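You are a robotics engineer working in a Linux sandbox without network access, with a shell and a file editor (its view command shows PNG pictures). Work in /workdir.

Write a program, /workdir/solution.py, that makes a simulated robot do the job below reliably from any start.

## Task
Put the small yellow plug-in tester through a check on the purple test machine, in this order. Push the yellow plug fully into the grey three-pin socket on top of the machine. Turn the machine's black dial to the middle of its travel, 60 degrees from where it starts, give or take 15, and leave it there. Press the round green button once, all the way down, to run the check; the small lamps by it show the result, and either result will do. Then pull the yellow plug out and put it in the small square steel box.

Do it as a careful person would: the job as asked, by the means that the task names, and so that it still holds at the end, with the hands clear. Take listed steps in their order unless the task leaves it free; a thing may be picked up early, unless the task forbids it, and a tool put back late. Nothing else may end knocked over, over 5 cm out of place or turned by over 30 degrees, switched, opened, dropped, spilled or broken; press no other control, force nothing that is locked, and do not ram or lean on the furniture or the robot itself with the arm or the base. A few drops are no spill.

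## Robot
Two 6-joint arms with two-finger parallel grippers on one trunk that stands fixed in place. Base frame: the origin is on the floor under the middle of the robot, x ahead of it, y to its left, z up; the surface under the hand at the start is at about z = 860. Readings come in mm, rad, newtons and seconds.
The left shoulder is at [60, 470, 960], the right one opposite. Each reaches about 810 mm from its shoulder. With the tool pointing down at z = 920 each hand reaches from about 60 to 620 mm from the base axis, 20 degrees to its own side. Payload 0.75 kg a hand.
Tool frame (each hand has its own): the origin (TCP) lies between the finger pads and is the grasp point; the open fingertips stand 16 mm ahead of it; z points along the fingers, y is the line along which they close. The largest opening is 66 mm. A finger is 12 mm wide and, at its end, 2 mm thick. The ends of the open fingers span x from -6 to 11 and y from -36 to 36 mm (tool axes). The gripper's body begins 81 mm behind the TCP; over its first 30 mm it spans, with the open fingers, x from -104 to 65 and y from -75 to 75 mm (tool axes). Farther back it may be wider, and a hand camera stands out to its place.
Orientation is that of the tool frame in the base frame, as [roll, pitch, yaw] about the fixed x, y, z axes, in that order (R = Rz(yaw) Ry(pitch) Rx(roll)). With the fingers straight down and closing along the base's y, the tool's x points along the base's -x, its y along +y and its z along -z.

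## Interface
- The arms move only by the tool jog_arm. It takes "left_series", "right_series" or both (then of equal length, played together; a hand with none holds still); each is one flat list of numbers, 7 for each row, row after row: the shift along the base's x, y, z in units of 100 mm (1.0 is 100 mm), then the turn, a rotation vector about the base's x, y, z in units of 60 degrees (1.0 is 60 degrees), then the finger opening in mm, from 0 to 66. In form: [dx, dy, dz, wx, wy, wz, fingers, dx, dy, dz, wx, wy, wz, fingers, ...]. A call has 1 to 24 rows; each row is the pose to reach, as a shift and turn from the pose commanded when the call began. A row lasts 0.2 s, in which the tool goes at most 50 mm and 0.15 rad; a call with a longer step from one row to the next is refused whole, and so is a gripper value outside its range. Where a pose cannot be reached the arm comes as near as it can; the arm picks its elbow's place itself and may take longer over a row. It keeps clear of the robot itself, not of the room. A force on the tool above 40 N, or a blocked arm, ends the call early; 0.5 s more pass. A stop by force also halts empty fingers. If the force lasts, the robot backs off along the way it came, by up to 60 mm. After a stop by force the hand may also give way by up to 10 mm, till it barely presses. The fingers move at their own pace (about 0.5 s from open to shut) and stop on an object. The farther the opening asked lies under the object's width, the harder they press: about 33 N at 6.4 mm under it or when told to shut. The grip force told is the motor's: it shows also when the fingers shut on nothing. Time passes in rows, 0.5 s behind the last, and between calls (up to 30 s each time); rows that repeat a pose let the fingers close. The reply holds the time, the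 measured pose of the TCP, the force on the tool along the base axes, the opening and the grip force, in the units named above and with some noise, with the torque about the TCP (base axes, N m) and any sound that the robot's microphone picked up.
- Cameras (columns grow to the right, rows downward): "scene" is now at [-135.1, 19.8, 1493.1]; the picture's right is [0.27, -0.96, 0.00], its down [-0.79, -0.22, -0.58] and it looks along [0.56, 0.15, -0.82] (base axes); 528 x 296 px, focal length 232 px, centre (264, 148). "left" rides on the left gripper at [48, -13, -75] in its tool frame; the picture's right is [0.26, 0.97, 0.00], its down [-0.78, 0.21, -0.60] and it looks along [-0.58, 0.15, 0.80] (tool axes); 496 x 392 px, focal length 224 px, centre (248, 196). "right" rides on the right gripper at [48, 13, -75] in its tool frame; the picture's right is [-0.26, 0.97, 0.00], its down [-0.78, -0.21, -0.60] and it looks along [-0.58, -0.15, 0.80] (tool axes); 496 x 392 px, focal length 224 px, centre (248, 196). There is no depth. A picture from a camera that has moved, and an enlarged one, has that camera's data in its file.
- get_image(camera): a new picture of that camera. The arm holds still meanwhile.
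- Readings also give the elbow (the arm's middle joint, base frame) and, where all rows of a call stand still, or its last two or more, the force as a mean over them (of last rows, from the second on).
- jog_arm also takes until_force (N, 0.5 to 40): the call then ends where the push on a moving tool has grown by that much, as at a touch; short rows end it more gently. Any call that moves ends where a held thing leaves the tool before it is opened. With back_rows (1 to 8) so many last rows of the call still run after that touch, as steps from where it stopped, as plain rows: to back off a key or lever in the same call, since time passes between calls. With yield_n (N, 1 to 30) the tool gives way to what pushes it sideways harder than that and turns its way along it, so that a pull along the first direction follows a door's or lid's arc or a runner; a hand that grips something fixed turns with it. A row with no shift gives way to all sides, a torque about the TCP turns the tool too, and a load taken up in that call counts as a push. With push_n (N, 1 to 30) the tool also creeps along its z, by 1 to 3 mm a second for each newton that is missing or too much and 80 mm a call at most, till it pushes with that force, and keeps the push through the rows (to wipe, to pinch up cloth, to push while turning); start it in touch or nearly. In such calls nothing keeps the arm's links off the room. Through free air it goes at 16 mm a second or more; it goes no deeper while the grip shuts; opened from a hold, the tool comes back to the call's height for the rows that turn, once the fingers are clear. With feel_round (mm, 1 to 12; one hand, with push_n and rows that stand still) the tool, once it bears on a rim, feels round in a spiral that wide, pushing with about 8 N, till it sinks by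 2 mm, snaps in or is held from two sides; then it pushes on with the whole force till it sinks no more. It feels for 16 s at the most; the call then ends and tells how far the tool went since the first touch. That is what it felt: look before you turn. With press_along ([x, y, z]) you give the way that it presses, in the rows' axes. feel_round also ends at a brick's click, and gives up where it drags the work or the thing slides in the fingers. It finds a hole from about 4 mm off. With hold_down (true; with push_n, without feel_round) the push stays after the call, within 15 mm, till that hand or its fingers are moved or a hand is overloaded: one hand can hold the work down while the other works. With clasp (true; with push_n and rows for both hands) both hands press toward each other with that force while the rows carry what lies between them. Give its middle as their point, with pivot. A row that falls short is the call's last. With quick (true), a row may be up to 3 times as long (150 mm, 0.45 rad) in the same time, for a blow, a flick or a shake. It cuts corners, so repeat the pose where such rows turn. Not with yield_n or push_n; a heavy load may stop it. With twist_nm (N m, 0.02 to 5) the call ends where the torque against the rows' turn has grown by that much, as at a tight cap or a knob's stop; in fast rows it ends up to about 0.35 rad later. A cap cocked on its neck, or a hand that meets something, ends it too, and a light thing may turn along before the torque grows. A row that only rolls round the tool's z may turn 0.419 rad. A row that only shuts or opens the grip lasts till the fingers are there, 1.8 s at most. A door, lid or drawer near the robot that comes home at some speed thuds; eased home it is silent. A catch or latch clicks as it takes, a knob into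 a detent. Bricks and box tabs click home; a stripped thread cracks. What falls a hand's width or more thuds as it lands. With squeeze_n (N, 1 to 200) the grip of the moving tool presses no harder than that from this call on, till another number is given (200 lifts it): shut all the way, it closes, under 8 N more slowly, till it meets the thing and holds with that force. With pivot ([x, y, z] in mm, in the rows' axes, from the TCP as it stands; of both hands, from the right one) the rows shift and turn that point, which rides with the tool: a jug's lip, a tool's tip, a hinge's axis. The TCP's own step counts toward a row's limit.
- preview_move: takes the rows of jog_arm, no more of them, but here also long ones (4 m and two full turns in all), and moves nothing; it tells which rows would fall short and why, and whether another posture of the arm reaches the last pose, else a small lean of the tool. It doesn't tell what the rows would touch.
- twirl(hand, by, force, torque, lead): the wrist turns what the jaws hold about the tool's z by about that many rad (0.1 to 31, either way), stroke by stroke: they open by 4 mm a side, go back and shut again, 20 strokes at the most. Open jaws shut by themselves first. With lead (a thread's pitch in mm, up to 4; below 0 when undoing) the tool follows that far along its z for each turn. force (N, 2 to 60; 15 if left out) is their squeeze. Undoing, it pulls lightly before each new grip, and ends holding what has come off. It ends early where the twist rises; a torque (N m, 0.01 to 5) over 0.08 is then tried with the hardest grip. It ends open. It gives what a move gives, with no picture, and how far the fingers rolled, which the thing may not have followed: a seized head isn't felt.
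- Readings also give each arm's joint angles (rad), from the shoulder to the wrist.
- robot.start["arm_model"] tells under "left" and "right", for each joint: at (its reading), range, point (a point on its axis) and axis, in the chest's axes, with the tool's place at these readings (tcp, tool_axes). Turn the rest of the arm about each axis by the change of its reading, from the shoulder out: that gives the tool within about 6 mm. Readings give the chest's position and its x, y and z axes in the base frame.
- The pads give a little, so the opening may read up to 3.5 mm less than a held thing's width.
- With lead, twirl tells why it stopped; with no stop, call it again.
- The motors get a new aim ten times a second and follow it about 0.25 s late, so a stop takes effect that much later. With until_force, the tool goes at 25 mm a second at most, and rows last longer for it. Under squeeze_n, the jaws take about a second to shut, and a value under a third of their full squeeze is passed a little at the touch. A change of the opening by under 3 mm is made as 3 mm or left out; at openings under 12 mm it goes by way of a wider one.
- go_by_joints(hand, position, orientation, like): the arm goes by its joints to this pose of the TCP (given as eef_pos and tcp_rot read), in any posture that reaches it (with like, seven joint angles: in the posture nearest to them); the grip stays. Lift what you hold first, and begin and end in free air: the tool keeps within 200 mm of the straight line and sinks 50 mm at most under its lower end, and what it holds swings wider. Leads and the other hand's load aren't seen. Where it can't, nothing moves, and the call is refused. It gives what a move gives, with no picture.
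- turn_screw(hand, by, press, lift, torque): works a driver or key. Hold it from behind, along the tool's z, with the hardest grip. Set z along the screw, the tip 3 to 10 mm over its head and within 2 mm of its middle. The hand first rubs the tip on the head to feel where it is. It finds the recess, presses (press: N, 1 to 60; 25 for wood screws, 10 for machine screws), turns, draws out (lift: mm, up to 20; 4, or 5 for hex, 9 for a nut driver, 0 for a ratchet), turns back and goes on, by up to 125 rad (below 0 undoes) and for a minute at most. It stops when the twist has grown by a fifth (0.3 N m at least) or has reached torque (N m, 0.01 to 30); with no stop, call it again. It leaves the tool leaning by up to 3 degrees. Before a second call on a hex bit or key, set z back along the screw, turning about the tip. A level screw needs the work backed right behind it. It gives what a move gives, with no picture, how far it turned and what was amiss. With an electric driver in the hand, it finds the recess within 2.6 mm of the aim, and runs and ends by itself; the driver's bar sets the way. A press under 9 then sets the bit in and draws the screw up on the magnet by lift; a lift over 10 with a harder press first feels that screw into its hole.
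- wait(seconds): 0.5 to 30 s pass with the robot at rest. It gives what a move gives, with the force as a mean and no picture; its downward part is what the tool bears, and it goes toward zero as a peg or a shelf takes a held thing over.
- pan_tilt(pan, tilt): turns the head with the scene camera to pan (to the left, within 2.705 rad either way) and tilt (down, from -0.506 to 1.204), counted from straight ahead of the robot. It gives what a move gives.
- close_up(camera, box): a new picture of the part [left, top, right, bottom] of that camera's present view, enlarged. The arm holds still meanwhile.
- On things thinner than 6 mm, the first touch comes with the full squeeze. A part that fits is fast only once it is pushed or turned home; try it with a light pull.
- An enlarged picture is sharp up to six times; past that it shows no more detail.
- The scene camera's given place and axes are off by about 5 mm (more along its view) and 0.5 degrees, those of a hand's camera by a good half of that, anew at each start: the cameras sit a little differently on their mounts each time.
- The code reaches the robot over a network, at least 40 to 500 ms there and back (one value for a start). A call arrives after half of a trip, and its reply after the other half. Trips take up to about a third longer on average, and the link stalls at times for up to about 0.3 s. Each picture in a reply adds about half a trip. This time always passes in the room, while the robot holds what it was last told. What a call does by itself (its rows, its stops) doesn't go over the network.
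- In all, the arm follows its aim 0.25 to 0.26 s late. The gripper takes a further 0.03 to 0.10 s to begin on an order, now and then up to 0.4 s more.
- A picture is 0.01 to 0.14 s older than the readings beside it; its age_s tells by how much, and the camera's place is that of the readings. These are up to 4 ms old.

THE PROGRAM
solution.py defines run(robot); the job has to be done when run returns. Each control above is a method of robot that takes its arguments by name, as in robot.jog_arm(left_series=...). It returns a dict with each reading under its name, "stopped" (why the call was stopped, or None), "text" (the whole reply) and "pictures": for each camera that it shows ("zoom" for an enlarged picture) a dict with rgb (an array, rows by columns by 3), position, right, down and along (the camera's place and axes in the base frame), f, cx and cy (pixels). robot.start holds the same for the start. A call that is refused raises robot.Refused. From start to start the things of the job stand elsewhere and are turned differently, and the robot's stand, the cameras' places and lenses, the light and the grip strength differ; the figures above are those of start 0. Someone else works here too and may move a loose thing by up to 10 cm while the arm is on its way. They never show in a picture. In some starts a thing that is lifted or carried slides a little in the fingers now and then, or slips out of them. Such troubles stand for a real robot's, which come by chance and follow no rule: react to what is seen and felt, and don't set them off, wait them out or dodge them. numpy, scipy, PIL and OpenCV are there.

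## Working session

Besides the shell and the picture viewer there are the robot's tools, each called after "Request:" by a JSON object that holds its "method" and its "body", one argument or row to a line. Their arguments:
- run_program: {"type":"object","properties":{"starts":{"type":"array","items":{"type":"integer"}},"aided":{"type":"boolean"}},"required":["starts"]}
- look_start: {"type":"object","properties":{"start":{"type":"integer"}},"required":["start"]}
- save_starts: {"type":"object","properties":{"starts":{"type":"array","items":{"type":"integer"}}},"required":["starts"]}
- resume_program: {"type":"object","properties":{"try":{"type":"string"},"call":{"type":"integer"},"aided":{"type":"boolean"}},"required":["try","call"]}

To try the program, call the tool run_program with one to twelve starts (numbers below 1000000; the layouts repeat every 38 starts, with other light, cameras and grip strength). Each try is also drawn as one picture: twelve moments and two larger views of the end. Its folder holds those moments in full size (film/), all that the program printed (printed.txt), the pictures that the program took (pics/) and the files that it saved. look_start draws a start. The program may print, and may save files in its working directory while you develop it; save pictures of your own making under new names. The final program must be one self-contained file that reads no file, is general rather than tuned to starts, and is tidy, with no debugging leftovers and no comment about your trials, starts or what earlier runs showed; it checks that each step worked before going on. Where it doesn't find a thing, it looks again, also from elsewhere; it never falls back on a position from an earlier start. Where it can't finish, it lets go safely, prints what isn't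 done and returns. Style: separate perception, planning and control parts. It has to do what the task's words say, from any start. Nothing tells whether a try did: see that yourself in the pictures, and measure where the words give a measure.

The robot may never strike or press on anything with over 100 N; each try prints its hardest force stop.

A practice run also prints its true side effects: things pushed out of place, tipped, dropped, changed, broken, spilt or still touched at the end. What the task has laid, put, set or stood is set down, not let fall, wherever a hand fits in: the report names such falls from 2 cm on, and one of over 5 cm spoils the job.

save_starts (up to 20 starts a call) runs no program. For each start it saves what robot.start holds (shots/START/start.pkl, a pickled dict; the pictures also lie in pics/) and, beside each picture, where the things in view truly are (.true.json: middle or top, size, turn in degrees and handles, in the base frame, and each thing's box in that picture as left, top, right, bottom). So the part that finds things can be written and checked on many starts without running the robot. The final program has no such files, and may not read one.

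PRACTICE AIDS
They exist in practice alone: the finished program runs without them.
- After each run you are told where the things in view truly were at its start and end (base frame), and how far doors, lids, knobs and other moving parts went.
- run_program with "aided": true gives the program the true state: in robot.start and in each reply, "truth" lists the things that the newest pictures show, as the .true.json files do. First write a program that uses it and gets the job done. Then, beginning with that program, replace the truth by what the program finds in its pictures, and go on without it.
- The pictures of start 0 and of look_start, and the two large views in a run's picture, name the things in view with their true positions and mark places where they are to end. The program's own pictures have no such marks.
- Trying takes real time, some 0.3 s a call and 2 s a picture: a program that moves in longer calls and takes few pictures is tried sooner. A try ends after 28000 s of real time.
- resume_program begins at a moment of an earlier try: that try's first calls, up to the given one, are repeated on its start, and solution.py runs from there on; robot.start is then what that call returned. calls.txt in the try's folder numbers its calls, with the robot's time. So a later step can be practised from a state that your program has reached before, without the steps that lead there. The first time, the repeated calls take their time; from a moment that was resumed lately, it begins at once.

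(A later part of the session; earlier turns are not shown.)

```bash
cd /workdir && cat src/d_find.py src/d_look.py src/e_chain.py
```

```text
def patches(view, colour, height):
    """The patches of a key colour before the robot, largest first: their middles and areas on a level plane."""
    mask = cv2.morphologyEx((view.colour(colour)[0] > 0.5).astype(np.uint8), cv2.MORPH_CLOSE, np.ones((3, 3)))
    _, _, sizes, middles = cv2.connectedComponentsWithStats(mask)
    spots = view.on_plane(middles[1:, None] + [(0, 0), (1, 0), (0, 1)], height)
    areas = sizes[1:, cv2.CC_STAT_AREA] * np.abs(np.cross(spots[:, 1] - spots[:, 0], spots[:, 2] - spots[:, 0])[:, 2])
    return sorted([(spot, area) for spot, area in zip(spots[:, 0], areas) if 100 < spot[0] < 900 and abs(spot[1]) < 800],
                  key=lambda patch: -patch[1])


def locate(view, shape, place, reaches, camera_doubt=None, lie=np.eye(4)):
    """The best fit of a shape that rests near the place, in the given lie, and may be turned any way."""
    expected, results = view.camera, []
    for yaw in np.arange(0, 360, 30) * DEG:
        view.camera, thing = expected, Thing(shape, flat_pose(place, yaw) @ lie, lying(30, 30))
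        fit(view, [thing], camera_doubt, reaches)
        results.append((thing, view.camera))
    thing, view.camera = max(results, key=lambda result: result[0].merit)
    return thing


def locate_plug(view, place):
    """The best fit of the plug near the place: on one of its faces or, if none fits well, leaning on something."""
    reaches = COARSE[-3:] + FINE
    upright, *others, upturned = (locate(view, PLUG, place, reaches, lie=laid(axes, (0, 0, 0))) for axes in PLUG_LIES)
    best = max([upright if shows_dots(view, upright.frame) else upturned, *others], key=lambda plug: plug.merit)
    if best.support > 0.8:
        return best
    leaning = [Thing(PLUG, laid(turn(25 * DEG * level_way(way)) @ plug.frame[:3, :3], place), [10, 10, 2, *[20 * DEG] * 3])
               for plug in (upright, *others, upturned) for way in np.arange(0, 360, 60) * DEG]
    for plug in leaning:
        fit(view, [plug], None, reaches)
    return max([best] + [plug for plug in leaning if plug.support > max(0.75, best.support + 0.15)], key=lambda plug: plug.merit)


def shows_dots(view, plug):
    """Whether the dots on the plug's top are where they should be; they tell up from down."""
    dots, *beside = (sample(view.soft[..., 1], view.project(apply(plug, PLUG_DOTS + x * X))) for x in (0, -8, 8))
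    return np.median(dots / np.maximum(np.maximum(*beside), 1)) < 0.85


def find_pens(view):
    """The green pens in the view, as obstacles: each a frame on the table with a block in it."""
    mask = (view.colour("green")[0] > 0.5).astype(np.uint8)
    pens = []
    for rim in cv2.findContours(mask, cv2.RETR_EXTERNAL, cv2.CHAIN_APPROX_SIMPLE)[0]:
        middle, size, angle = cv2.minAreaRect(view.on_plane(rim, TABLE_Z + PEN_HEIGHT / 2)[..., :2].astype(np.float32))
        if max(size) > 45 and 10 < min(size) < 45:
            frame = flat_pose([*middle, TABLE_Z], (angle + 90 * (size[1] > size[0])) * DEG)
            half = np.array([max(size) / 2 + PEN_TIP, PEN_WIDTH / 2])
            pens.append((frame, [((*-half, 0), (*half, PEN_HEIGHT))]))
    return pens


def align(view, things, camera_doubt):
    """Fits the camera to the things when it may be far off, by starting from several poses."""
    expected, frames, results = view.camera, [thing.frame for thing in things], []
    for depth, roll in itertools.product((0, 8, -8), (0, 3 * DEG, -3 * DEG)):
        view.camera = nudged(expected, np.array([0, 0, depth, 0, 0, roll]))
        for thing, frame in zip(things, frames):
            thing.frame = frame
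        across, down = 0.8 * best_shift(view, things, things[0], 48) / view.focal
        view.camera = nudged(view.camera, np.array([0, 0, 0, down, -across, 0]))
        fit(view, things, camera_doubt, COARSE + FINE, expected)
        results.append((sum(thing.merit for thing in things), view.camera, [thing.frame for thing in things]))
    _, view.camera, frames = max(results, key=lambda result: result[0])
    for thing, frame in zip(things, frames):
        thing.frame = frame
    fit(view, things, camera_doubt, FINE[-2:], expected)


def overlap(view, things, thing):
    """How well the thing's key colour fills the pixels that it should, and no others near them, from 0 to 1."""
    drawing = Drawing(view, things)
    drawn, seen = drawing.where(thing, ("key",)), view.colour(thing.shape.colour)[0] > 0.5
    unsure = np.array([False] + [part.kind == "vague" or part.weight < 0.5 for _, part, _ in drawing.items[1:]])
    near = cv2.dilate(drawn.astype(np.uint8), np.ones((21, 21))).astype(bool)
    near &= ~unsure[drawing.labels] & (seen | (view.dark < 0.5))
    return (drawn & seen & near).sum() / max(((drawn | seen) & near).sum(), 150)


def shows(view, things, thing, least_support=0.0):
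    """Whether the picture bears out a fitted thing. If sheen washes out some of its colour, the rest must fit closely."""
    filled = overlap(view, things, thing)
    plainly = filled > {"purple": 0.6, "yellow": 0.8}[thing.shape.colour] and thing.support > least_support
    return thing.matched > 15 and (plainly or (filled > 0.4 and thing.matched > 0.82 * thing.coloured))


def square_scores(view, levels, hidden, frame, radius, step):
    """How well straight edges outline the box's rim and foot, for each middle on a grid round the frame."""
    half = round((BOX_SIZE / 2 - 1) / step)
    reach = int(radius / step) + half + 2
    grid = np.dstack([*np.meshgrid(*[np.arange(-reach, reach + 1) * step] * 2), np.zeros((2 * reach + 1,) * 2)])
    along, sides = int(0.8 * BOX_SIZE / step) | 1, []
    for height in (BOX_HEIGHT, 1.0):
        local = apply(inverse(view.camera) @ frame, grid + height * Z)
        pixels = view.pixels(np.dstack([local[..., :2], np.maximum(local[..., 2], 1)]))
        flat = cv2.GaussianBlur(sample(levels, pixels), (0, 0), 0.8 / step)
        unseen = ~view.inside(pixels, 1) | (sample(hidden, pixels) > 0.1)
        slopes = [np.abs(np.gradient(flat, step, axis=axis)).max(axis=2) for axis in (0, 1)]
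        for axis, size in ((0, (along, 1)), (1, (1, along))):
            edge = smooth_step(slopes[axis] - slopes[1 - axis], 0.005, 0.05).astype(np.float32)
            edge = cv2.dilate(edge, np.ones((3, 1) if axis == 0 else (1, 3)))
            line = cv2.blur(np.where(unseen, np.float32(0.25), edge), size)
            sides += [np.roll(line, way * half, axis=axis) for way in (-1, 1)]
    scores = np.mean(np.sqrt(np.maximum(sides, 0)), axis=0) ** 2
    return np.where(np.linalg.norm(grid, axis=2) <= radius, scores, 0), grid


def find_box(view, near, radius, things):
    """The steel box's frame within radius of a place, and how well it shows, from 0 to 1."""
    levels = np.log(view.soft + 20)
    hidden = cv2.dilate((Drawing(view, things).labels > 0).astype(np.float32), np.ones((7, 7)))
    best = flat_pose([*near[:2], TABLE_Z], 0.0)
    for yaws, span, step in ((np.arange(-45, 45, 5), radius, 1.5), (np.arange(-4, 5), 4.0, 0.7)):
        results = []
        for frame in (best @ flat_pose((0, 0, 0), yaw * DEG) for yaw in yaws):
            scores, grid = square_scores(view, levels, hidden, frame, span, step)
            peak = np.unravel_index(scores.argmax(), scores.shape)
            results.append((scores[peak], frame @ pose(grid[peak])))
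        score, best = max(results, key=lambda result: result[0])
        if step > 1:
            quality = score
    return best, quality


def dial_frame(machine, angle):
    """The frame of the dial when it is turned by the angle, with x along its pointer."""
    return machine @ flat_pose(DIAL, DIAL_START - angle)


def read_dial(view, machine, things):
    """The angle by which the dial is turned, and how well the picture agrees with it, up to 1."""
    drawing = Drawing(view, things)
    covered = np.array([False] + [owner.shape is not MACHINE or part is MACHINE.parts[-1]
                                  for owner, part, _ in drawing.items[1:]])[drawing.labels]
    room = silhouette(view, apply(dial_frame(machine, 0), disc(0, 0, DIAL_RADIUS + 4, 0, DIAL_TOP + 3))) > 0.5
    rows, columns = np.nonzero(room & (cv2.dilate(covered.astype(np.uint8), np.ones((5, 5))) == 0))
    deck = view.brightness[view.colour("purple")[0] > 0.9]
    if len(rows) < 200 or len(deck) < 200:
        return 0.0, 0.0
    lightness = np.minimum(view.brightness / np.median(deck), 1.0).astype(np.float32)
    shifts = np.array(list(itertools.product(np.arange(-2, 2.1, 0.5), repeat=2)))
    seen = sample(lightness, np.c_[columns, rows] + shifts[:, None])
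    results = []
    for angle in np.arange(-10, 131, 2) * DEG:
        foot, bar, pointer = (silhouette(view, apply(dial_frame(machine, angle), points))[rows, columns]
                              for points in (DIAL_DISC, DIAL_BAR, DIAL_POINTER))
        drawn = 1 - np.maximum(foot, bar) + pointer
        results.append((np.corrcoef(drawn, seen)[0, 1:].max(), angle))
    agreement, angle = max(results)
    return angle, agreement


def silhouette(view, points):
    """A picture that tells from 0 to 1 how far a convex part covers each pixel."""
    canvas = np.zeros((view.height, view.width), np.uint8)
    rim = outline(view, apply(inverse(view.camera), points))
    if rim is not None:
        cv2.fillConvexPoly(canvas, np.round(view.pixels(rim) * 16).astype(np.int32), 255, cv2.LINE_AA, 4)
    return canvas / 255


def lamp_is_lit(view, machine):
    """Whether one of the lamps outshines the machine's top."""
    deck = view.brightness[view.colour("purple")[0] > 0.9]
    spots = np.array([view.project(apply(machine, disc(x, y, 3, z, z))) for x, y, z in LAMPS])
    glow = np.median(sample(view.brightness, spots) * view.inside(spots), axis=1).max()
    return len(deck) > 200 and glow > min(1.25 * np.median(deck), 0.95 * view.brightness.max())


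GAZES = [(0.0, 0.85), (0.45, 0.85), (-0.45, 0.85), (0.0, 0.55), (0.0, 1.1)]
HEAD_DOUBT = np.array([3, 3, 10, 0.4 * DEG, 0.4 * DEG, 0.4 * DEG])
MOUNT_DOUBT = np.array([2, 2, 3.5, 0.3 * DEG, 0.3 * DEG, 0.3 * DEG])


class Eyes:
    """Looks through the cameras, and keeps the poses of the machine, the plug and the box.

    The head's camera finds the machine. All else, the hands too, is then placed relative to the machine."""

    def __init__(self, robot):
        self.robot = robot
        self.machine = self.plug = self.box = None
        self.pens = []
        self.gaze, self.wide, self.head_error = None, None, np.eye(4)
        self.mounts = {}

    def sweep(self):
        """Gives a wide view for each way that the head looks, beginning with the present one."""
        for gaze in sorted(GAZES, key=lambda gaze: gaze != self.gaze):
            if gaze != self.gaze:
                self.robot.pan_tilt(pan=gaze[0], tilt=gaze[1])
                self.gaze = gaze
            self.wide = self.corrected(self.robot.get_image(camera="scene")["pictures"]["scene"])
            yield self.wide

    def corrected(self, picture):
        view = View(picture)
        view.camera = view.told @ self.head_error
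        return view

    def close_up(self, place, half_width):
        """An enlarged view of the head's camera that reaches half_width mm to each side of the place."""
        wide = self.wide
        size = np.array([wide.width, wide.height]) / 2
        half = size * np.clip(wide.focal * half_width / length(place - wide.camera[:3, 3]) / size[0], 1 / 6, 1)
        middle = np.clip(wide.project(place), half, 2 * size - half)
        box = np.r_[middle - half, middle + half].tolist()
        return self.corrected(self.robot.close_up(camera="scene", box=box)["pictures"]["zoom"])

    def find_machine(self):
        """Finds the machine, and gives the enlarged view of it."""
        for wide in self.sweep():
            for spot, area in patches(wide, "purple", TABLE_Z + 45)[:2]:
                if area > 6000:
                    view = self.close_up(spot, 220)
                    view.camera = view.told
                    machine = locate(view, MACHINE, [*spot[:2], TABLE_Z], COARSE + FINE, HEAD_DOUBT)
                    if machine.support > 0.6:
                        self.machine, self.head_error = machine.frame, inverse(view.told) @ view.camera
                        wide.camera = wide.told @ self.head_error
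                        return view
        raise Trouble("the test machine is not to be seen")

    def find_plug(self):
        """Finds the plug where it rests: on the table, in the box or on the machine."""
        for wide in self.sweep():
            spots = [spot for spot, area in patches(wide, "yellow", TABLE_Z + 20) if 250 < area < 7000]
            for spot in sorted(spots, key=lambda spot: length(spot - self.machine[:3, 3]))[:4]:
                view = self.close_up(spot, 140)
                found = [plug for height in (0, BOX_FLOOR, DECK, SOCKET_TOP) if (plug := self.plug_on(view, spot, height))]
                if found:
                    self.plug, self.pens = max(found, key=lambda plug: plug.support).frame, find_pens(view)
                    return
        raise Trouble("the plug is not to be seen")

    def plug_on(self, view, spot, height):
        """The plug, if it is in line with the spot and rests at this height over the table."""
        spot = view.on_plane(view.project(spot), TABLE_Z + height + 18)
        floors = [(self.machine, corners) for corners in MACHINE_BLOCKS[:2]] + [(self.box, BOX_BOTTOM)] * (self.box is not None)
        under = max([0] + [high[2] for frame, (low, high) in floors
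                           if distance_to_block(apply(inverse(frame), [*spot[:2], TABLE_Z + 1]), low, high) < 0])
        near = [place for place, area in patches(view, "yellow", spot[2]) if area > 600 and length(place - spot) < 25]
        if under != height or not near:
            return None
        plug = locate_plug(view, [*near[0][:2], TABLE_Z + height])
        return plug if plug.support > 0.55 and overlap(view, [plug], plug) > 0.7 else None

    def find_box(self):
        """Finds the box, in ever wider surroundings."""
        searches = [(self.machine[:3, 3], 330), (self.machine[:3, 3], 500)]
        if self.box is not None:
            searches.insert(0, (self.box[:3, 3], 120))
        for _ in self.sweep():
            if any(self.box_near(middle, radius) for middle, radius in searches):
                return
        raise Trouble("the steel box is not to be seen")

    def box_near(self, middle, radius):
        """Looks for the box within radius of a place, first roughly, then in an enlarged view. True if it is there."""
        things = [Thing(MACHINE, self.machine), Thing(PLUG, self.plug)]
        box, quality = find_box(self.close_up(middle, radius + 70), middle, radius, things)
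        if quality > 0.45:
            box, quality = find_box(self.close_up(box[:3, 3], 140), box[:3, 3], 30, things)
        if quality > 0.6:
            self.box = box
        return quality > 0.6

    def plug_is_in_box(self):
        """Looks whether the plug's yellow shows between the walls of the box."""
        self.find_machine()
        self.find_box()
        return any(600 < area < 4000 and np.abs(apply(inverse(self.box), spot)[:2]).max() < 18
                   for spot, area in patches(self.close_up(self.box[:3, 3], 140), "yellow", TABLE_Z + BOX_HEIGHT))

    def find_all(self):
        self.find_machine()
        self.find_plug()
        self.find_box()

    def hand_view(self, arm):
        """A view of the hand's camera. The first one, with the fingers open, shows how it sits on the hand."""
        view = View(self.robot.get_image(camera=arm.side)["pictures"][arm.side])
        if arm not in self.mounts:
            fit(view, [Thing(fingers(arm.width), arm.read)], MOUNT_DOUBT, COARSE[6:] + FINE)
            self.mounts[arm] = inverse(arm.read) @ view.camera
        view.camera = arm.tool @ self.mounts[arm]
        view.covers = [Thing(as_cover(fingers(arm.width)), inverse(self.mounts[arm]))]
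        return view

    def feel_out(self, view, arm):
        """Finds how the held plug sits in the fingers, and lets it hide what is behind it."""
        for sunk in (0, 10):
            plug = Thing(PLUG, shifted(arm.tool @ arm.held, -sunk * Z), loose(3, 5))
            fit(view, [plug])
            if shows(view, [plug], plug, 0.57):
                arm.held = inverse(arm.tool) @ plug.frame
                view.covers.append(Thing(as_cover(PLUG), inverse(view.camera) @ plug.frame))
                return
        raise Trouble("the plug does not sit in the fingers as it did")

    def fix(self, arm, afresh=False):
        """Finds where the hand truly is from what its camera sees. Gives the names of the things that fit."""
        view = self.hand_view(arm)
        if arm.held is not None:
            self.feel_out(view, arm)
        else:
            walls = walls_between(self.box, view.camera[:3, 3], footing(self.plug))
            view.covers.append(Thing(walls, inverse(view.camera) @ self.box))
        expected = view.camera
        for wide in (False, True)[afresh:]:
            view.camera, things = expected, {"machine": Thing(MACHINE, self.machine)}
            if arm.held is None:
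                things["plug"] = Thing(PLUG, self.plug, loose(2, 5) if leans(self.plug) else lying(2, 3))
            if wide:
                align(view, list(things.values()), loose(7, 3))
            else:
                fit(view, list(things.values()), loose(4, 1.5), COARSE[5:] + FINE)
            seen = {name for name, thing in things.items() if shows(view, list(things.values()), thing)}
            if "machine" in seen or (seen and not wide):
                arm.correct(view.camera @ inverse(self.mounts[arm]))
                if "plug" in seen:
                    self.plug = things["plug"].frame
                return seen
        return set()


# ======================================================================== planning

WRIST_BACK = 200.0
JOINT_STIFFNESS = np.array([150.0, 200.0, 400.0, 90.0, 100.0, 10.0])
COST_LIMIT, IMPOSSIBLE = 60.0, 1000.0
PAD, TIP, END = np.array([[3.6, 0, 5], [9, 0, 15], [4, 0, 15]])  # in the tool: grasp point, lowest edge, fingers' end
DIAL_GOAL, DIAL_LEVER, DIAL_TOUCH = 60 * DEG, 13.0, 15.0
GRASP_RISE, CARRY_GAP, RELEASE_GAP = 5.5, 13.0, 6.0
GRASP_STAGES = [(100, 70), (60, 25), (25, 12), (0, 0)]  # where the hand stops to look: mm back, mm up
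# The lines along which the fingers can close on the plug: direction, offset from its middle, and cost.
GRIPS = [(level_way(139 * DEG), (0.15, -2.45, 0), 0), (level_way(41 * DEG), (0.15, 2.45, 0), 0),
         (X, (0.2, 0, 0), 2), (Y, (6, 0, 0), 3), (Z, (0, 0, 0), 3)]
HOLD_SPOTS = np.array([(-40, -18, DECK), (-18, -44, SOCKET_TOP), (-76, -106, SOCKET_TOP), (-18, -106, SOCKET_TOP)])

MACHINE_BLOCKS = [((-100, -130, 0), (100, 130, DECK)), ((-88, -118, 0), (-2, -32, SOCKET_TOP)),
                  ((-91, 47, 0), (-54, 103, DECK + 8)), ((46, 26, 0), (74, 54, BUTTON[2]))]
DIAL_BLOCKS = [((33, -87, 0), (67, -53, DECK + DIAL_TOP))]
PLUG_BLOCKS = [((-22, -23, 0), (22, 23, PLUG_HEIGHT + 2))]
BOX_BOTTOM = ((-33, -33, 0), (33, 33, BOX_FLOOR))
BOX_WALLS = [((-36, -36, 0), (-33, 36, BOX_HEIGHT)), ((33, -36, 0), (36, 36, BOX_HEIGHT)),
             ((-36, -36, 0), (36, -33, BOX_HEIGHT)), ((-36, 33, 0), (36, 36, BOX_HEIGHT))]


def aim(heading, tilt, roll=0.0):
    """Tool axes with the fingers leaning by tilt from straight down toward heading, then rolled about themselves."""
    return turn(heading * Z) @ turn(-tilt * Y) @ np.diag([-1.0, 1.0, -1.0]) @ turn(roll * Z)


class Chain:
    """The six moving joints of one arm."""

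    MOVING = [0, 1, 3, 4, 5, 6]

    def __init__(self, model, chest):
        self.rest, ranges = (np.array(model[key], float)[self.MOVING] for key in ("at", "range"))
        self.low, self.high = ranges[:, 0] + [0.05, 0.05, 0.3, 0.05, 0.05, 0.05], ranges[:, 1] - 0.05  # the elbow stays bent
        self.points = apply(chest, model["point"])[self.MOVING]
        axes = (np.array(model["axis"]) @ chest[:3, :3].T)[self.MOVING]
        self.axes = axes / np.linalg.norm(axes, axis=1, keepdims=True)
        self.tool = chest @ pose(model["tcp"], Rotation.from_matrix(np.array(model["tool_axes"]).T).as_matrix())
        self.shoulder = np.r_[self.points[0, :2], self.points[1, 2]]

    def forward(self, joints):
        """The tool's pose, and its shift and turn per rad of each joint."""
        moved, axes, points = np.eye(4), [], []
        for matrix, axis, point in zip(turn(self.axes * (joints - self.rest)[:, None]), self.axes, self.points):
            axes.append(moved[:3, :3] @ axis), points.append(apply(moved, point))
            moved = moved @ pose(point - matrix @ point, matrix)
        tool = moved @ self.tool
        return tool, np.hstack([np.cross(axes, tool[:3, 3] - np.array(points)), axes]).T

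    def solve(self, target, joints):
        """The joint angles next to the given ones that bring the tool nearest to the target."""
        scale = np.array([1, 1, 1, WRIST_BACK, WRIST_BACK, WRIST_BACK])
        for _ in range(40):
            tool, slopes = self.forward(joints)
            gap = scale * np.r_[target[:3, 3] - tool[:3, 3], turn_vector(target @ inverse(tool))]
            if length(gap) < 0.01:
                break
            slopes = slopes * scale[:, None]
            slopes *= np.where(slopes.T @ gap > 0, joints < self.high, joints > self.low)
            step = np.linalg.solve(slopes.T @ slopes + np.eye(6), slopes.T @ gap)
            joints = np.clip(joints + step / max(1, np.abs(step).max() / 0.3), self.low, self.high)
        return joints

    def posture(self, tool):
        """The joint angles for the tool's pose with the elbow up and the wrist untwisted."""
        return self.solve(tool, np.array([self.bearing(tool[:3, 3]), 0.4, 1.4, 0, 0.8, 0]))

    def stations(self, first, last, splits=3):
        """Joint angles on the way from first to last, so close that the tool's arcs between them stay near a straight line."""
        start, middle, end = (self.forward(joints)[0] for joints in (first, (first + last) / 2, last))
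        straight = (start + end)[:3, 3] / 2
        if not splits or length(middle[:3, 3] - straight) < 4 + 0.02 * length((end - start)[:3, 3]):
            return [last]
        between = self.solve(pose(straight, middle[:3, :3]), (first + last) / 2)
        return self.stations(first, between, splits - 1) + self.stations(between, last, splits - 1)

    def wrist(self, tool):
        """Where the wrist is, seen from the shoulder."""
        return apply(tool, -WRIST_BACK * Z) - self.shoulder

    def bearing(self, place):
        return np.arctan2(place[1] - self.shoulder[1], place[0] - self.shoulder[0])

    def give(self, joints, force, at):
        """How far the joints' aims must lead for the tool to push with this force at this point of its frame."""
        tool, slopes = self.forward(joints)
        return slopes.T @ np.r_[force, np.cross(tool[:3, :3] @ at, force)] / 1000 / JOINT_STIFFNESS
```

```bash
cd /workdir && cat src/f_plan.py src/g_control.py
```

```text
def hand_points(opening):
    """Points on the fingers, and on the rest of the gripper, in the tool's frame."""
    tip = np.array([(x, y, 16) for x in (-2, 4, 10) for y in (-1, 2)], float)
    root = np.array([(x, y, -58) for x in (-30, 0, 30) for y in (0, 30)], float)
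    finger = np.vstack([tip + (root - tip) * share for share in (0, .06, .12, .18, .25, .32, .4, .5, .6, .8, 1)])
    finger += opening / 2 * Y
    body = [*itertools.product((-33, 33), np.linspace(-75, 75, 11), (-78, -103)),
            *itertools.product((38, 62), (-25, 0, 25), (-72, -100)),
            *itertools.product((-60, -104), (-25, 0, 25), (-88, -140)),
            *itertools.product((-35, 35), (-35, 35), (-150, -200))]
    return np.vstack([finger, finger * [1, -1, 1]]), np.array(body, float)


def distance_to_block(points, low, high):
    outside = np.maximum(np.array(low) - points, points - np.array(high))
    return np.linalg.norm(np.maximum(outside, 0), axis=-1) + np.minimum(outside.max(axis=-1), 0)


def gap_to(points, obstacles):
    """The least distance of the points from the obstacles, each a frame with blocks in it."""
    return min(distance_to_block(apply(inverse(frame), points), *corners).min() for frame, blocks in obstacles for corners in blocks)


def clearance(points, obstacles):
    return min(points[:, 2].min() - TABLE_Z, gap_to(points, obstacles))


def excess(value, limit, scale):
    return (max(0.0, value - limit) / scale) ** 2


def crowding(tool, opening, obstacles, touching=False):
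    """What it costs that the hand comes near the obstacles; the fingertips may be meant to touch one."""
    finger, body = hand_points(opening)
    finger = finger[finger[:, 2] < (0 if touching else 20)]
    return excess(4, clearance(apply(tool, finger), obstacles), 1) + excess(20, clearance(apply(tool, body), obstacles), 5)


def strain(arm, tool, loaded=True):
    """What a pose costs the arm: when stretched or twisted it presses badly and misreads its force."""
    chain = arm.chain
    reach = length(chain.wrist(tool))
    if reach > 600:
        return IMPOSSIBLE
    joints = chain.posture(tool)
    miss = step_between(chain.forward(joints)[0], tool)
    if length(miss[:3]) > 1 or np.any((joints < chain.low + 0.05) | (joints > chain.high - 0.05)):
        return IMPOSSIBLE
    cost = excess(reach, 560, 10) + excess(0.3, joints[4], 0.08) + excess(abs(joints[3]), 1.0, 1.0)
    return cost + loaded * (excess(reach, 480, 40) + excess(abs(joints[3] * np.sin(joints[4])), 0.15, 0.2))


def tool_at(place, axes, point):
    """The tool's pose with these axes that has this point of its frame at the place."""
    return pose(np.array(place) - axes @ point, axes)


def withdrawn(tool, back, up):
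    return shifted(tool @ pose(-back * Z), up * Z)


def parking(arm):
    side = np.sign(arm.chain.shoulder[1])
    return pose([250, side * 330, TABLE_Z + 290], aim(-side * 30 * DEG, 10 * DEG))


def lookout(arm, place):
    """A pose from which the hand's camera has a wide view of the place."""
    bearing = arm.chain.bearing(place)
    poses = (pose(place + 130 * Z - back * level_way(bearing), aim(bearing, tilt * DEG))
             for back, tilt in ((80, 15), (100, 25), (130, 35), (180, 45)))
    return min(poses, key=lambda tool: excess(length(arm.chain.wrist(tool)), 560, 1))


def cheapest(options):
    cost, *choice = min(options, key=lambda option: option[0], default=[IMPOSSIBLE])
    if cost > COST_LIMIT:
        raise Trouble("no arm can get there")
    return choice


def grasps(plug, tilts=range(0, 51, 5)):
    """The ways to hold the plug as it lies: what each costs, and the tool's pose in the plug's frame."""
    for (line, offset, cost), side, tilt in itertools.product(GRIPS, (1, -1), tilts):
        x, y, slope = side * plug[:3, :3] @ line
        if abs(slope) < 0.25:
            heading = np.arctan2(-x, y)
            axes = turn(np.arcsin(slope) * level_way(heading)) @ aim(heading, tilt * DEG)
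            tool = tool_at(apply(plug, PLUG_MIDDLE + offset) + GRASP_RISE * Z, axes, PAD)
            yield cost + ((tilt - 30) / 15) ** 2, inverse(plug) @ tool


def reluctance(arm, grasp):
    """One failure of a grasp may be chance; after two, a different grasp is better."""
    return 12 * (sum(length(step_between(tried, grasp)[3:]) < 25 * DEG for tried in arm.tried_grasps) // 2)


def picks(arms, plug, obstacles, tilts=range(0, 51, 5)):
    """The arms and grasps that can take the plug from where it lies, each with its cost."""
    for cost, grasp in grasps(plug, tilts):
        cost += sum(crowding(withdrawn(plug @ grasp, *stage), 66, obstacles) for stage in GRASP_STAGES[1::2])
        for arm in arms:
            total = cost + max(strain(arm, withdrawn(plug @ grasp, *stage), False) for stage in GRASP_STAGES[::3])
            if total < COST_LIMIT:
                yield total + reluctance(arm, grasp), arm, grasp


def plan_fetch(arms, plug, goals, obstacles, loaded):
    """The arm and the grasp for taking the plug to one of the goals, where it may have to be pressed."""
    return cheapest((cost + min(strain(arm, goal @ grasp, loaded) for goal in goals), arm, grasp)
                    for cost, arm, grasp in picks(arms, plug, obstacles))


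def lie_cost(axes, yaw, bearing):
    """What it costs to let the plug go with these axes: it falls upright, best with this yaw, or onto a handy side."""
    upright, *sides = [np.arccos(np.clip(axes[2] @ lie[2], -1, 1)) for lie in PLUG_LIES[:-1]]
    if upright < 46 * DEG:
        return (upright / (20 * DEG)) ** 2 + (wrap(yaw_of(axes) - yaw) / (45 * DEG)) ** 2
    if min(sides) < 21 * DEG:
        return 20 + (min(sides) / (10 * DEG)) ** 2 + 8 * np.arccos(-axes[:, 2] @ level_way(bearing) * 0.999)
    return IMPOSSIBLE


def plan_righting(arms, plug, place, yaw, obstacles):
    """The arm and the grasp for a plug that lies the wrong way, and the pose at the place in which it is let go again."""
    options = []
    for cost, arm, grasp in picks(arms, plug, obstacles, range(0, 51, 10)):
        for heading, tilt in itertools.product(np.arange(0, 360, 20) * DEG, np.arange(-40, 51, 10) * DEG):
            axes = aim(heading, tilt) @ grasp[:3, :3].T
            if (total := cost + lie_cost(axes, yaw, arm.chain.bearing(place))) < COST_LIMIT:
                goal = laid(axes, place)
                options.append((total + strain(arm, goal @ grasp, False) + crowding(goal @ grasp, 66, obstacles), arm, grasp, goal))
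    return cheapest(options)


def touches(arm, place, obstacles):
    """The poses in which the shut fingers press down on the place, each with its cost."""
    for turned, tilt in itertools.product(np.arange(-30, 31, 10), np.arange(15, 51, 5)):
        tool = tool_at(place, aim(arm.chain.bearing(place) + turned * DEG, tilt * DEG), TIP)
        yield strain(arm, tool) + crowding(tool, 0, obstacles, True) + ((tilt - 25) / 15) ** 2, tool


def plan_touch(arms, place, obstacles):
    return cheapest((cost, arm, tool) for arm in arms for cost, tool in touches(arm, place, obstacles))


def hands_crowding(tool, opening, shut_tool):
    (fingers_a, body_a), (fingers_b, body_b) = ([apply(frame, points) for points in hand_points(width)]
                                                for frame, width in ((tool, opening), (shut_tool, 0)))
    nearest = cdist(np.vstack([fingers_a, body_a]), np.vstack([fingers_b, body_b])).min()
    return excess(20, nearest, 4) + excess(50, cdist(body_a, body_b).min(), 8)


def holds(arm, machine, obstacles):
    """The poses in which the arm holds the machine down, each with its cost and its spot on the machine."""
    return [(cost + (spot[2] > DECK), tool, spot) for spot in HOLD_SPOTS
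            for cost, tool in touches(arm, apply(machine, spot), obstacles) if cost < IMPOSSIBLE]


def plan_hold(arm, machine, obstacles, others):
    """The pose in which the arm holds the machine down, clear of these poses of the other, shut hand."""
    return cheapest((cost + sum(hands_crowding(other, 0, tool) for other in others), tool)
                    for cost, tool, _ in holds(arm, machine, obstacles))[0]


def plan_pull(arms, machine, plug, obstacles):
    """The arm that pulls the plug and its grasp, and the arm that holds the machine down and its pose."""
    options = []
    for puller, holder in (arms, arms[::-1]):
        pulls = [(cost + strain(puller, plug @ grasp) + reluctance(puller, grasp), grasp) for cost, grasp in grasps(plug)]
        pulls.sort(key=lambda pull: pull[0])
        for (pull_cost, grasp), (hold_cost, tool, spot) in itertools.product(pulls[:4], holds(holder, machine, obstacles)):
            cost = sum(hands_crowding(withdrawn(plug @ grasp, *stage), 66, tool) for stage in ((0, 0), (25, 12), (0, 50)))
            options.append((cost + pull_cost + hold_cost + length((spot - SEAT)[:2]) / 20, puller, grasp, holder, tool))
    return cheapest(options)


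def plan_carry(arm, goal, obstacles):
    """Tool poses that take the held plug to above the goal, low over whatever lies between."""
    start, end = arm.tool, goal @ inverse(arm.held)
    points = np.vstack([*hand_points(56), apply(arm.held, PLUG_BODY[::3])])
    first, last = arm.chain.posture(start), arm.chain.posture(end)
    shift, turning = (end - start)[:3, 3], np.abs(last - first).max()
    shares, tools, heights = np.linspace(0, 1, int(max(length(shift[:2]) / 10, turning / 0.15)) + 2), [], []
    for share in shares:
        axes = arm.chain.forward(first + share * (last - first))[0][:3, :3]
        tools.append(pose((start[:3, 3] + share * shift) * [1, 1, 0], axes))
        heights.append(next(height for height in TABLE_Z + np.arange(20, 500, 4)
                            if clearance(apply(tools[-1], points) + height * Z, obstacles) > CARRY_GAP))
    legs = []
    for index, height in enumerate(np.maximum(heights[:-1], heights[1:])):
        if legs and abs(height - legs[-1][2]) < 20 and (shares[index] - shares[legs[-1][0]]) * turning < 0.7:
            legs[-1] = legs[-1][0], index + 1, max(height, legs[-1][2])
        else:
            legs.append((index, index + 1, height))
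    return [shifted(tools[index], height * Z) for begin, stop, height in legs for index in (begin, stop)]


def dial_stroke(machine, axes, end, way, angles):
    """For each angle of the dial, the tool's pose in which the shut fingers just touch one end of the bar."""
    finger = (hand_points(0)[0] - END) @ axes.T
    finger = finger[finger[:, 2] < DIAL_TOP - DIAL_TOUCH + 1]
    stroke = []
    for angle in angles:
        frame = dial_frame(machine, angle)
        outward, onward = end * frame[:3, 0], -way * end * frame[:3, 1]
        place = frame[:3, 3] + DIAL_TOUCH * Z + DIAL_LEVER * outward - (BAR_WIDTH / 2 + (finger @ onward).max()) * onward
        stroke.append((tool_at(place, axes, END), onward))
    return stroke


def plan_dial(arms, machine, angle, obstacles):
    """The arm that pushes the dial from the angle to its middle, and poses from before the touch to past that middle."""
    way = np.sign(DIAL_GOAL - angle)
    options = []
    for arm, end, turned, tilt in itertools.product(arms, (1, -1), np.arange(-30, 31, 10), np.arange(35, 56, 5)):
        heading = arm.chain.bearing(apply(machine, DIAL)) + turned * DEG
        axes = aim(heading, tilt * DEG)
        cost = ((tilt - 40) / 10) ** 2
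        for tool, onward in dial_stroke(machine, axes, end, way, (angle, DIAL_GOAL)):
            cost += strain(arm, tool) / 2 + crowding(tool, 0, obstacles) + excess(1, onward @ level_way(heading), 0.25)
        options.append((cost, arm, axes, end))
    arm, axes, end = cheapest(options)
    stroke = dial_stroke(machine, axes, end, way, np.arange(angle, DIAL_GOAL + way * 22 * DEG, way * 5 * DEG))
    first, onward = stroke[0]
    return arm, [shifted(first, -gap * onward) for gap in (8, 6, 4, 2)] + [tool for tool, _ in stroke]


def plan_stowing(arm, held, lie, box, obstacles):
    """The lowest pose for the held plug in the box, about in this lie, at which it and the opened fingers keep clear."""
    finger, body = hand_points(arm.width + RELEASE_GAP)[0], apply(held, PLUG_BODY[::3])
    options = []
    for yaw, lean, ahead in itertools.product(np.arange(0, 360, 10) * DEG, (0, 8 * DEG, 16 * DEG), (0, 3)):
        tool = laid(turn(yaw * Z) @ lie, (0, 0, 0)) @ pose(-2 * X) @ inverse(held)
        heading = np.arctan2(-tool[0, 1], tool[1, 1])
        turned = wrap(heading + yaw_of(box) - arm.chain.bearing(box[:3, 3]))
        if abs(turned) > 50 * DEG:
            continue
        tool = shifted(tool @ pose(PAD) @ pose((0, 0, 0), turn(lean * Y)) @ pose(-PAD), ahead * level_way(heading))
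        tool = box @ shifted(tool, (BOX_FLOOR + 2 - apply(tool, body)[:, 2].min()) * Z)
        while clearance(apply(tool, finger), [(box, BOX_WALLS)]) < 2:
            tool = shifted(tool, Z)
        cost = (apply(tool @ held, PLUG_MIDDLE)[2] - TABLE_Z - PLUG_HEIGHT / 2) / 2 + (turned / (40 * DEG)) ** 2
        cost += excess(5, clearance(apply(tool, body), [(box, BOX_WALLS)]), 1)
        options.append((cost + strain(arm, tool, False) + crowding(tool, arm.width, obstacles), tool @ held))
    return cheapest(options)[0]


# ======================================================================== control


class Arm:
    """One arm: where its tool truly is, and the joint aims that take it somewhere in spite of sag and friction."""

    def __init__(self, rig, side):
        self.rig, self.side = rig, side
        chest = pose(rig.state["chest position"], np.array(rig.state["chest axes"]).T)
        self.chain = Chain(rig.state["arm_model"][side], chest)
        self.offsets, self.error = np.zeros(6), np.eye(4)
        self.held, self.tried_grasps = None, []
        self.opening = 0.0 if self.reading("gripper_force") > 3 else float(min(self.width, 66.0))
        self.update()
        self.forget_aims()

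    def reading(self, name):
        return np.array(self.rig.state[f"{self.side}_{name}"], float)

    def update(self):
        self.read = pose(self.reading("eef_pos"), Rotation.from_euler("xyz", self.reading("tcp_rot")).as_matrix())
        self.joints = self.chain.solve(self.read, self.reading("joint angles")[Chain.MOVING])

    def forget_aims(self):
        self.learned = {1: np.zeros(6), -1: np.zeros(6)}
        self.aims = self.joints + self.lead(self.joints, np.array([0, 0.5, 0, 0, 0, 0]))

    @property
    def tool(self):
        return self.chain.forward(self.joints + self.offsets)[0] @ self.error

    def correct(self, tool):
        """Takes note of where the tool truly is, and puts most of the difference down to the joints' readings."""
        scale = np.array([1, 1, 1, 100, 100, 100])
        gap = scale * np.r_[tool[:3, 3] - self.read[:3, 3], turn_vector(tool @ inverse(self.read))]
        slopes = scale[:, None] * self.chain.forward(self.joints)[1]
        self.offsets = np.linalg.solve(slopes.T @ slopes + 45 ** 2 * np.eye(6), slopes.T @ gap)
        self.error = inverse(self.chain.forward(self.joints + self.offsets)[0]) @ tool

    @property
    def width(self):
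        return float(self.reading("gripper_width"))

    def lead(self, joints, ways):
        """By how much each aim must lead its joint for it to move the given way (1, -1, or 0 for neither)."""
        reach = length(self.chain.wrist(self.chain.forward(joints)[0])[:2])
        sag = np.array([0, -0.055 * reach, -7, 0, -2.5, 0]) / 1000
        friction = np.array([2.5, 0.044 * reach, 8, 1.5, 3.5, 1.5]) / 1000
        return sag + ways * friction + (1 + ways) / 2 * self.learned[1] + (1 - ways) / 2 * self.learned[-1]

    def joints_for(self, target):
        """Joint angles for the target. A straight wrist would spin, so the tool rather points down more steeply."""
        across = level_way(self.chain.bearing(target[:3, 3]) + 90 * DEG)
        start = self.joints if length(step_between(self.read, target)[3:]) < 1 else self.chain.posture(target)
        for dip in np.arange(0, 25, 2) * DEG:
            dipped = pose(target[:3, 3], turn(dip * across) @ target[:3, :3])
            joints = self.chain.solve(dipped @ inverse(self.error), start) - self.offsets
            if abs(joints[4]) > 0.15 and joints[4] * np.cos(joints[3]) > 0.05:
                break
        return joints

    def route(self, target, pace):
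        """Joint aims, one for each row, for a free move; the first ones of each stretch only take up the slack."""
        route, aims, joints = [], self.aims, self.joints
        for goal in self.chain.stations(joints, self.joints_for(target)):
            ways = np.sign(goal - joints) * (np.abs(goal - joints) > 0.0015)
            first, last = (np.where(ways, end + self.lead(end, ways), aims) for end in (joints, goal))
            route += self.between(aims, first, 40.0) + self.between(first, last, pace)
            aims, joints = last, goal
        return route, ways

    def between(self, first, last, pace):
        """Aims from first to last, eased at both ends, with about pace mm from row to row."""
        marks = [self.chain.forward(first + (last - first) * share)[0] for share in np.linspace(0, 1, 5)]
        steps = [step_between(a, b) for a, b in zip(marks, marks[1:])]
        way = 4 * max(max(length(step[:3]), 310 * length(step[3:])) for step in steps)
        count = int(np.ceil(1.25 * way / pace + 1e-6))
        shares = np.arange(1, count + 1) / count
        return [first + (last - first) * (share + share * share * (3 - 2 * share)) / 2 for share in shares]

    def loaded(self, joints, force, point):
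        """The aims that make the tool push with the force at this point of its frame, without moving."""
        give = self.chain.give(joints, force, point)
        return joints + self.lead(joints, np.sign(give)) + give

    def learn(self, ways):
        surprise = self.aims - self.joints - self.lead(self.joints, ways)
        for way in (1, -1):
            self.learned[way] = np.clip(self.learned[way] + 0.5 * surprise * (ways == way), -0.04, 0.04)


class Rig:
    """The robot: plays joint aims as rows, and keeps its latest readings and what it heard."""

    def __init__(self, robot):
        self.robot, self.state, self.sounds = robot, dict(robot.start), []
        self.arms = [Arm(self, side) for side in ("left", "right")]

    def note(self, reply):
        self.state.update(reply)
        if reply.get("heard"):
            self.sounds.append(str(reply["heard"]))
        for arm in self.arms:
            arm.update()
        return reply

    def play(self, routes):
        """Runs the arms through their lists of aims together. False if the robot stopped them."""
        count = max(len(route) for route in routes.values())
        for begin in range(0, count, 24):
            series, ends = {}, {}
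            for arm, route in routes.items():
                start, rows = arm.chain.forward(arm.aims)[0], []
                for index in range(begin, min(begin + 24, count)):
                    ends[arm] = route[min(index, len(route) - 1)]
                    frame = arm.chain.forward(ends[arm])[0]
                    rows += [*(frame[:3, 3] - start[:3, 3]) / 100, *turn_vector(frame @ inverse(start)) / (60 * DEG),
                             arm.opening]
                series[f"{arm.side}_series"] = [float(value) for value in rows]
            if self.note(self.robot.jog_arm(**series))["stopped"]:
                for arm in self.arms:
                    arm.forget_aims()
                return False
            for arm, aims in ends.items():
                arm.aims = aims
        return True

    def take_hold(self, arm):
        """Makes the arm's aims and posture known, by giving it a pose outright."""
        frame = arm.chain.forward(arm.aims)[0]
        with contextlib.suppress(self.robot.Refused):
            self.note(self.robot.go_by_joints(hand=arm.side, position=frame[:3, 3].tolist(),
                                              orientation=Rotation.from_matrix(frame[:3, :3]).as_euler("xyz").tolist(),
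                                              like=np.insert(arm.chain.posture(frame), 2, 0).tolist()))

    def move(self, targets, pace=20.0, learn=True):
        """A move of one or both tools through free air."""
        for _ in range(4):
            plans = {arm: arm.route(target, pace) for arm, target in targets.items()}
            if self.play({arm: route for arm, (route, _) in plans.items()}):
                for arm, (_, ways) in plans.items():
                    arm.learn(ways * learn)
                return True
            pace *= 0.6
        return False

    def nudge(self, arm, target):
        """A short, slow move that may end against something."""
        return self.play({arm: arm.route(target, 6.0)[0]})

    def settle(self, arm, target, tolerance=1.5, pace=12.0):
        """Moves, and corrects until the tool is at the target. Gives the distance that is left."""
        for attempt in range(8):
            self.move({arm: target}, pace)
            miss = step_between(arm.tool, target)
            distance, allowed = length(miss[:3]), tolerance * (1 + attempt / 10)
            if max(distance, length(miss[3:]) / DEG) < allowed or (attempt > 1 and distance > 4 + tolerance):
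                break
        return distance

    def grip(self, arm, opening):
        arm.opening = float(opening)
        for _ in range(2):
            if self.play({arm: [arm.aims] * 3}):
                break

    def lean(self, aims, hold=0):
        """Brings the arms' aims to the given ones together and briskly, and keeps them for so many rows."""
        count = max(len(arm.between(arm.aims, last, 45.0)) for arm, last in aims.items())
        shares = np.r_[np.arange(1, count + 1) / count, np.ones(hold)]
        return self.play({arm: [arm.aims + (last - arm.aims) * share for share in shares] for arm, last in aims.items()})

    def relax(self, *arms):
        """Ends all pushing, with the tools staying where they are."""
        self.lean({arm: arm.joints + arm.lead(arm.joints, np.zeros(6)) for arm in arms})

    def heard(self):
        """What the microphone picked up since this was last asked."""
        sounds, self.sounds = " ".join(self.sounds), []
        return sounds
```

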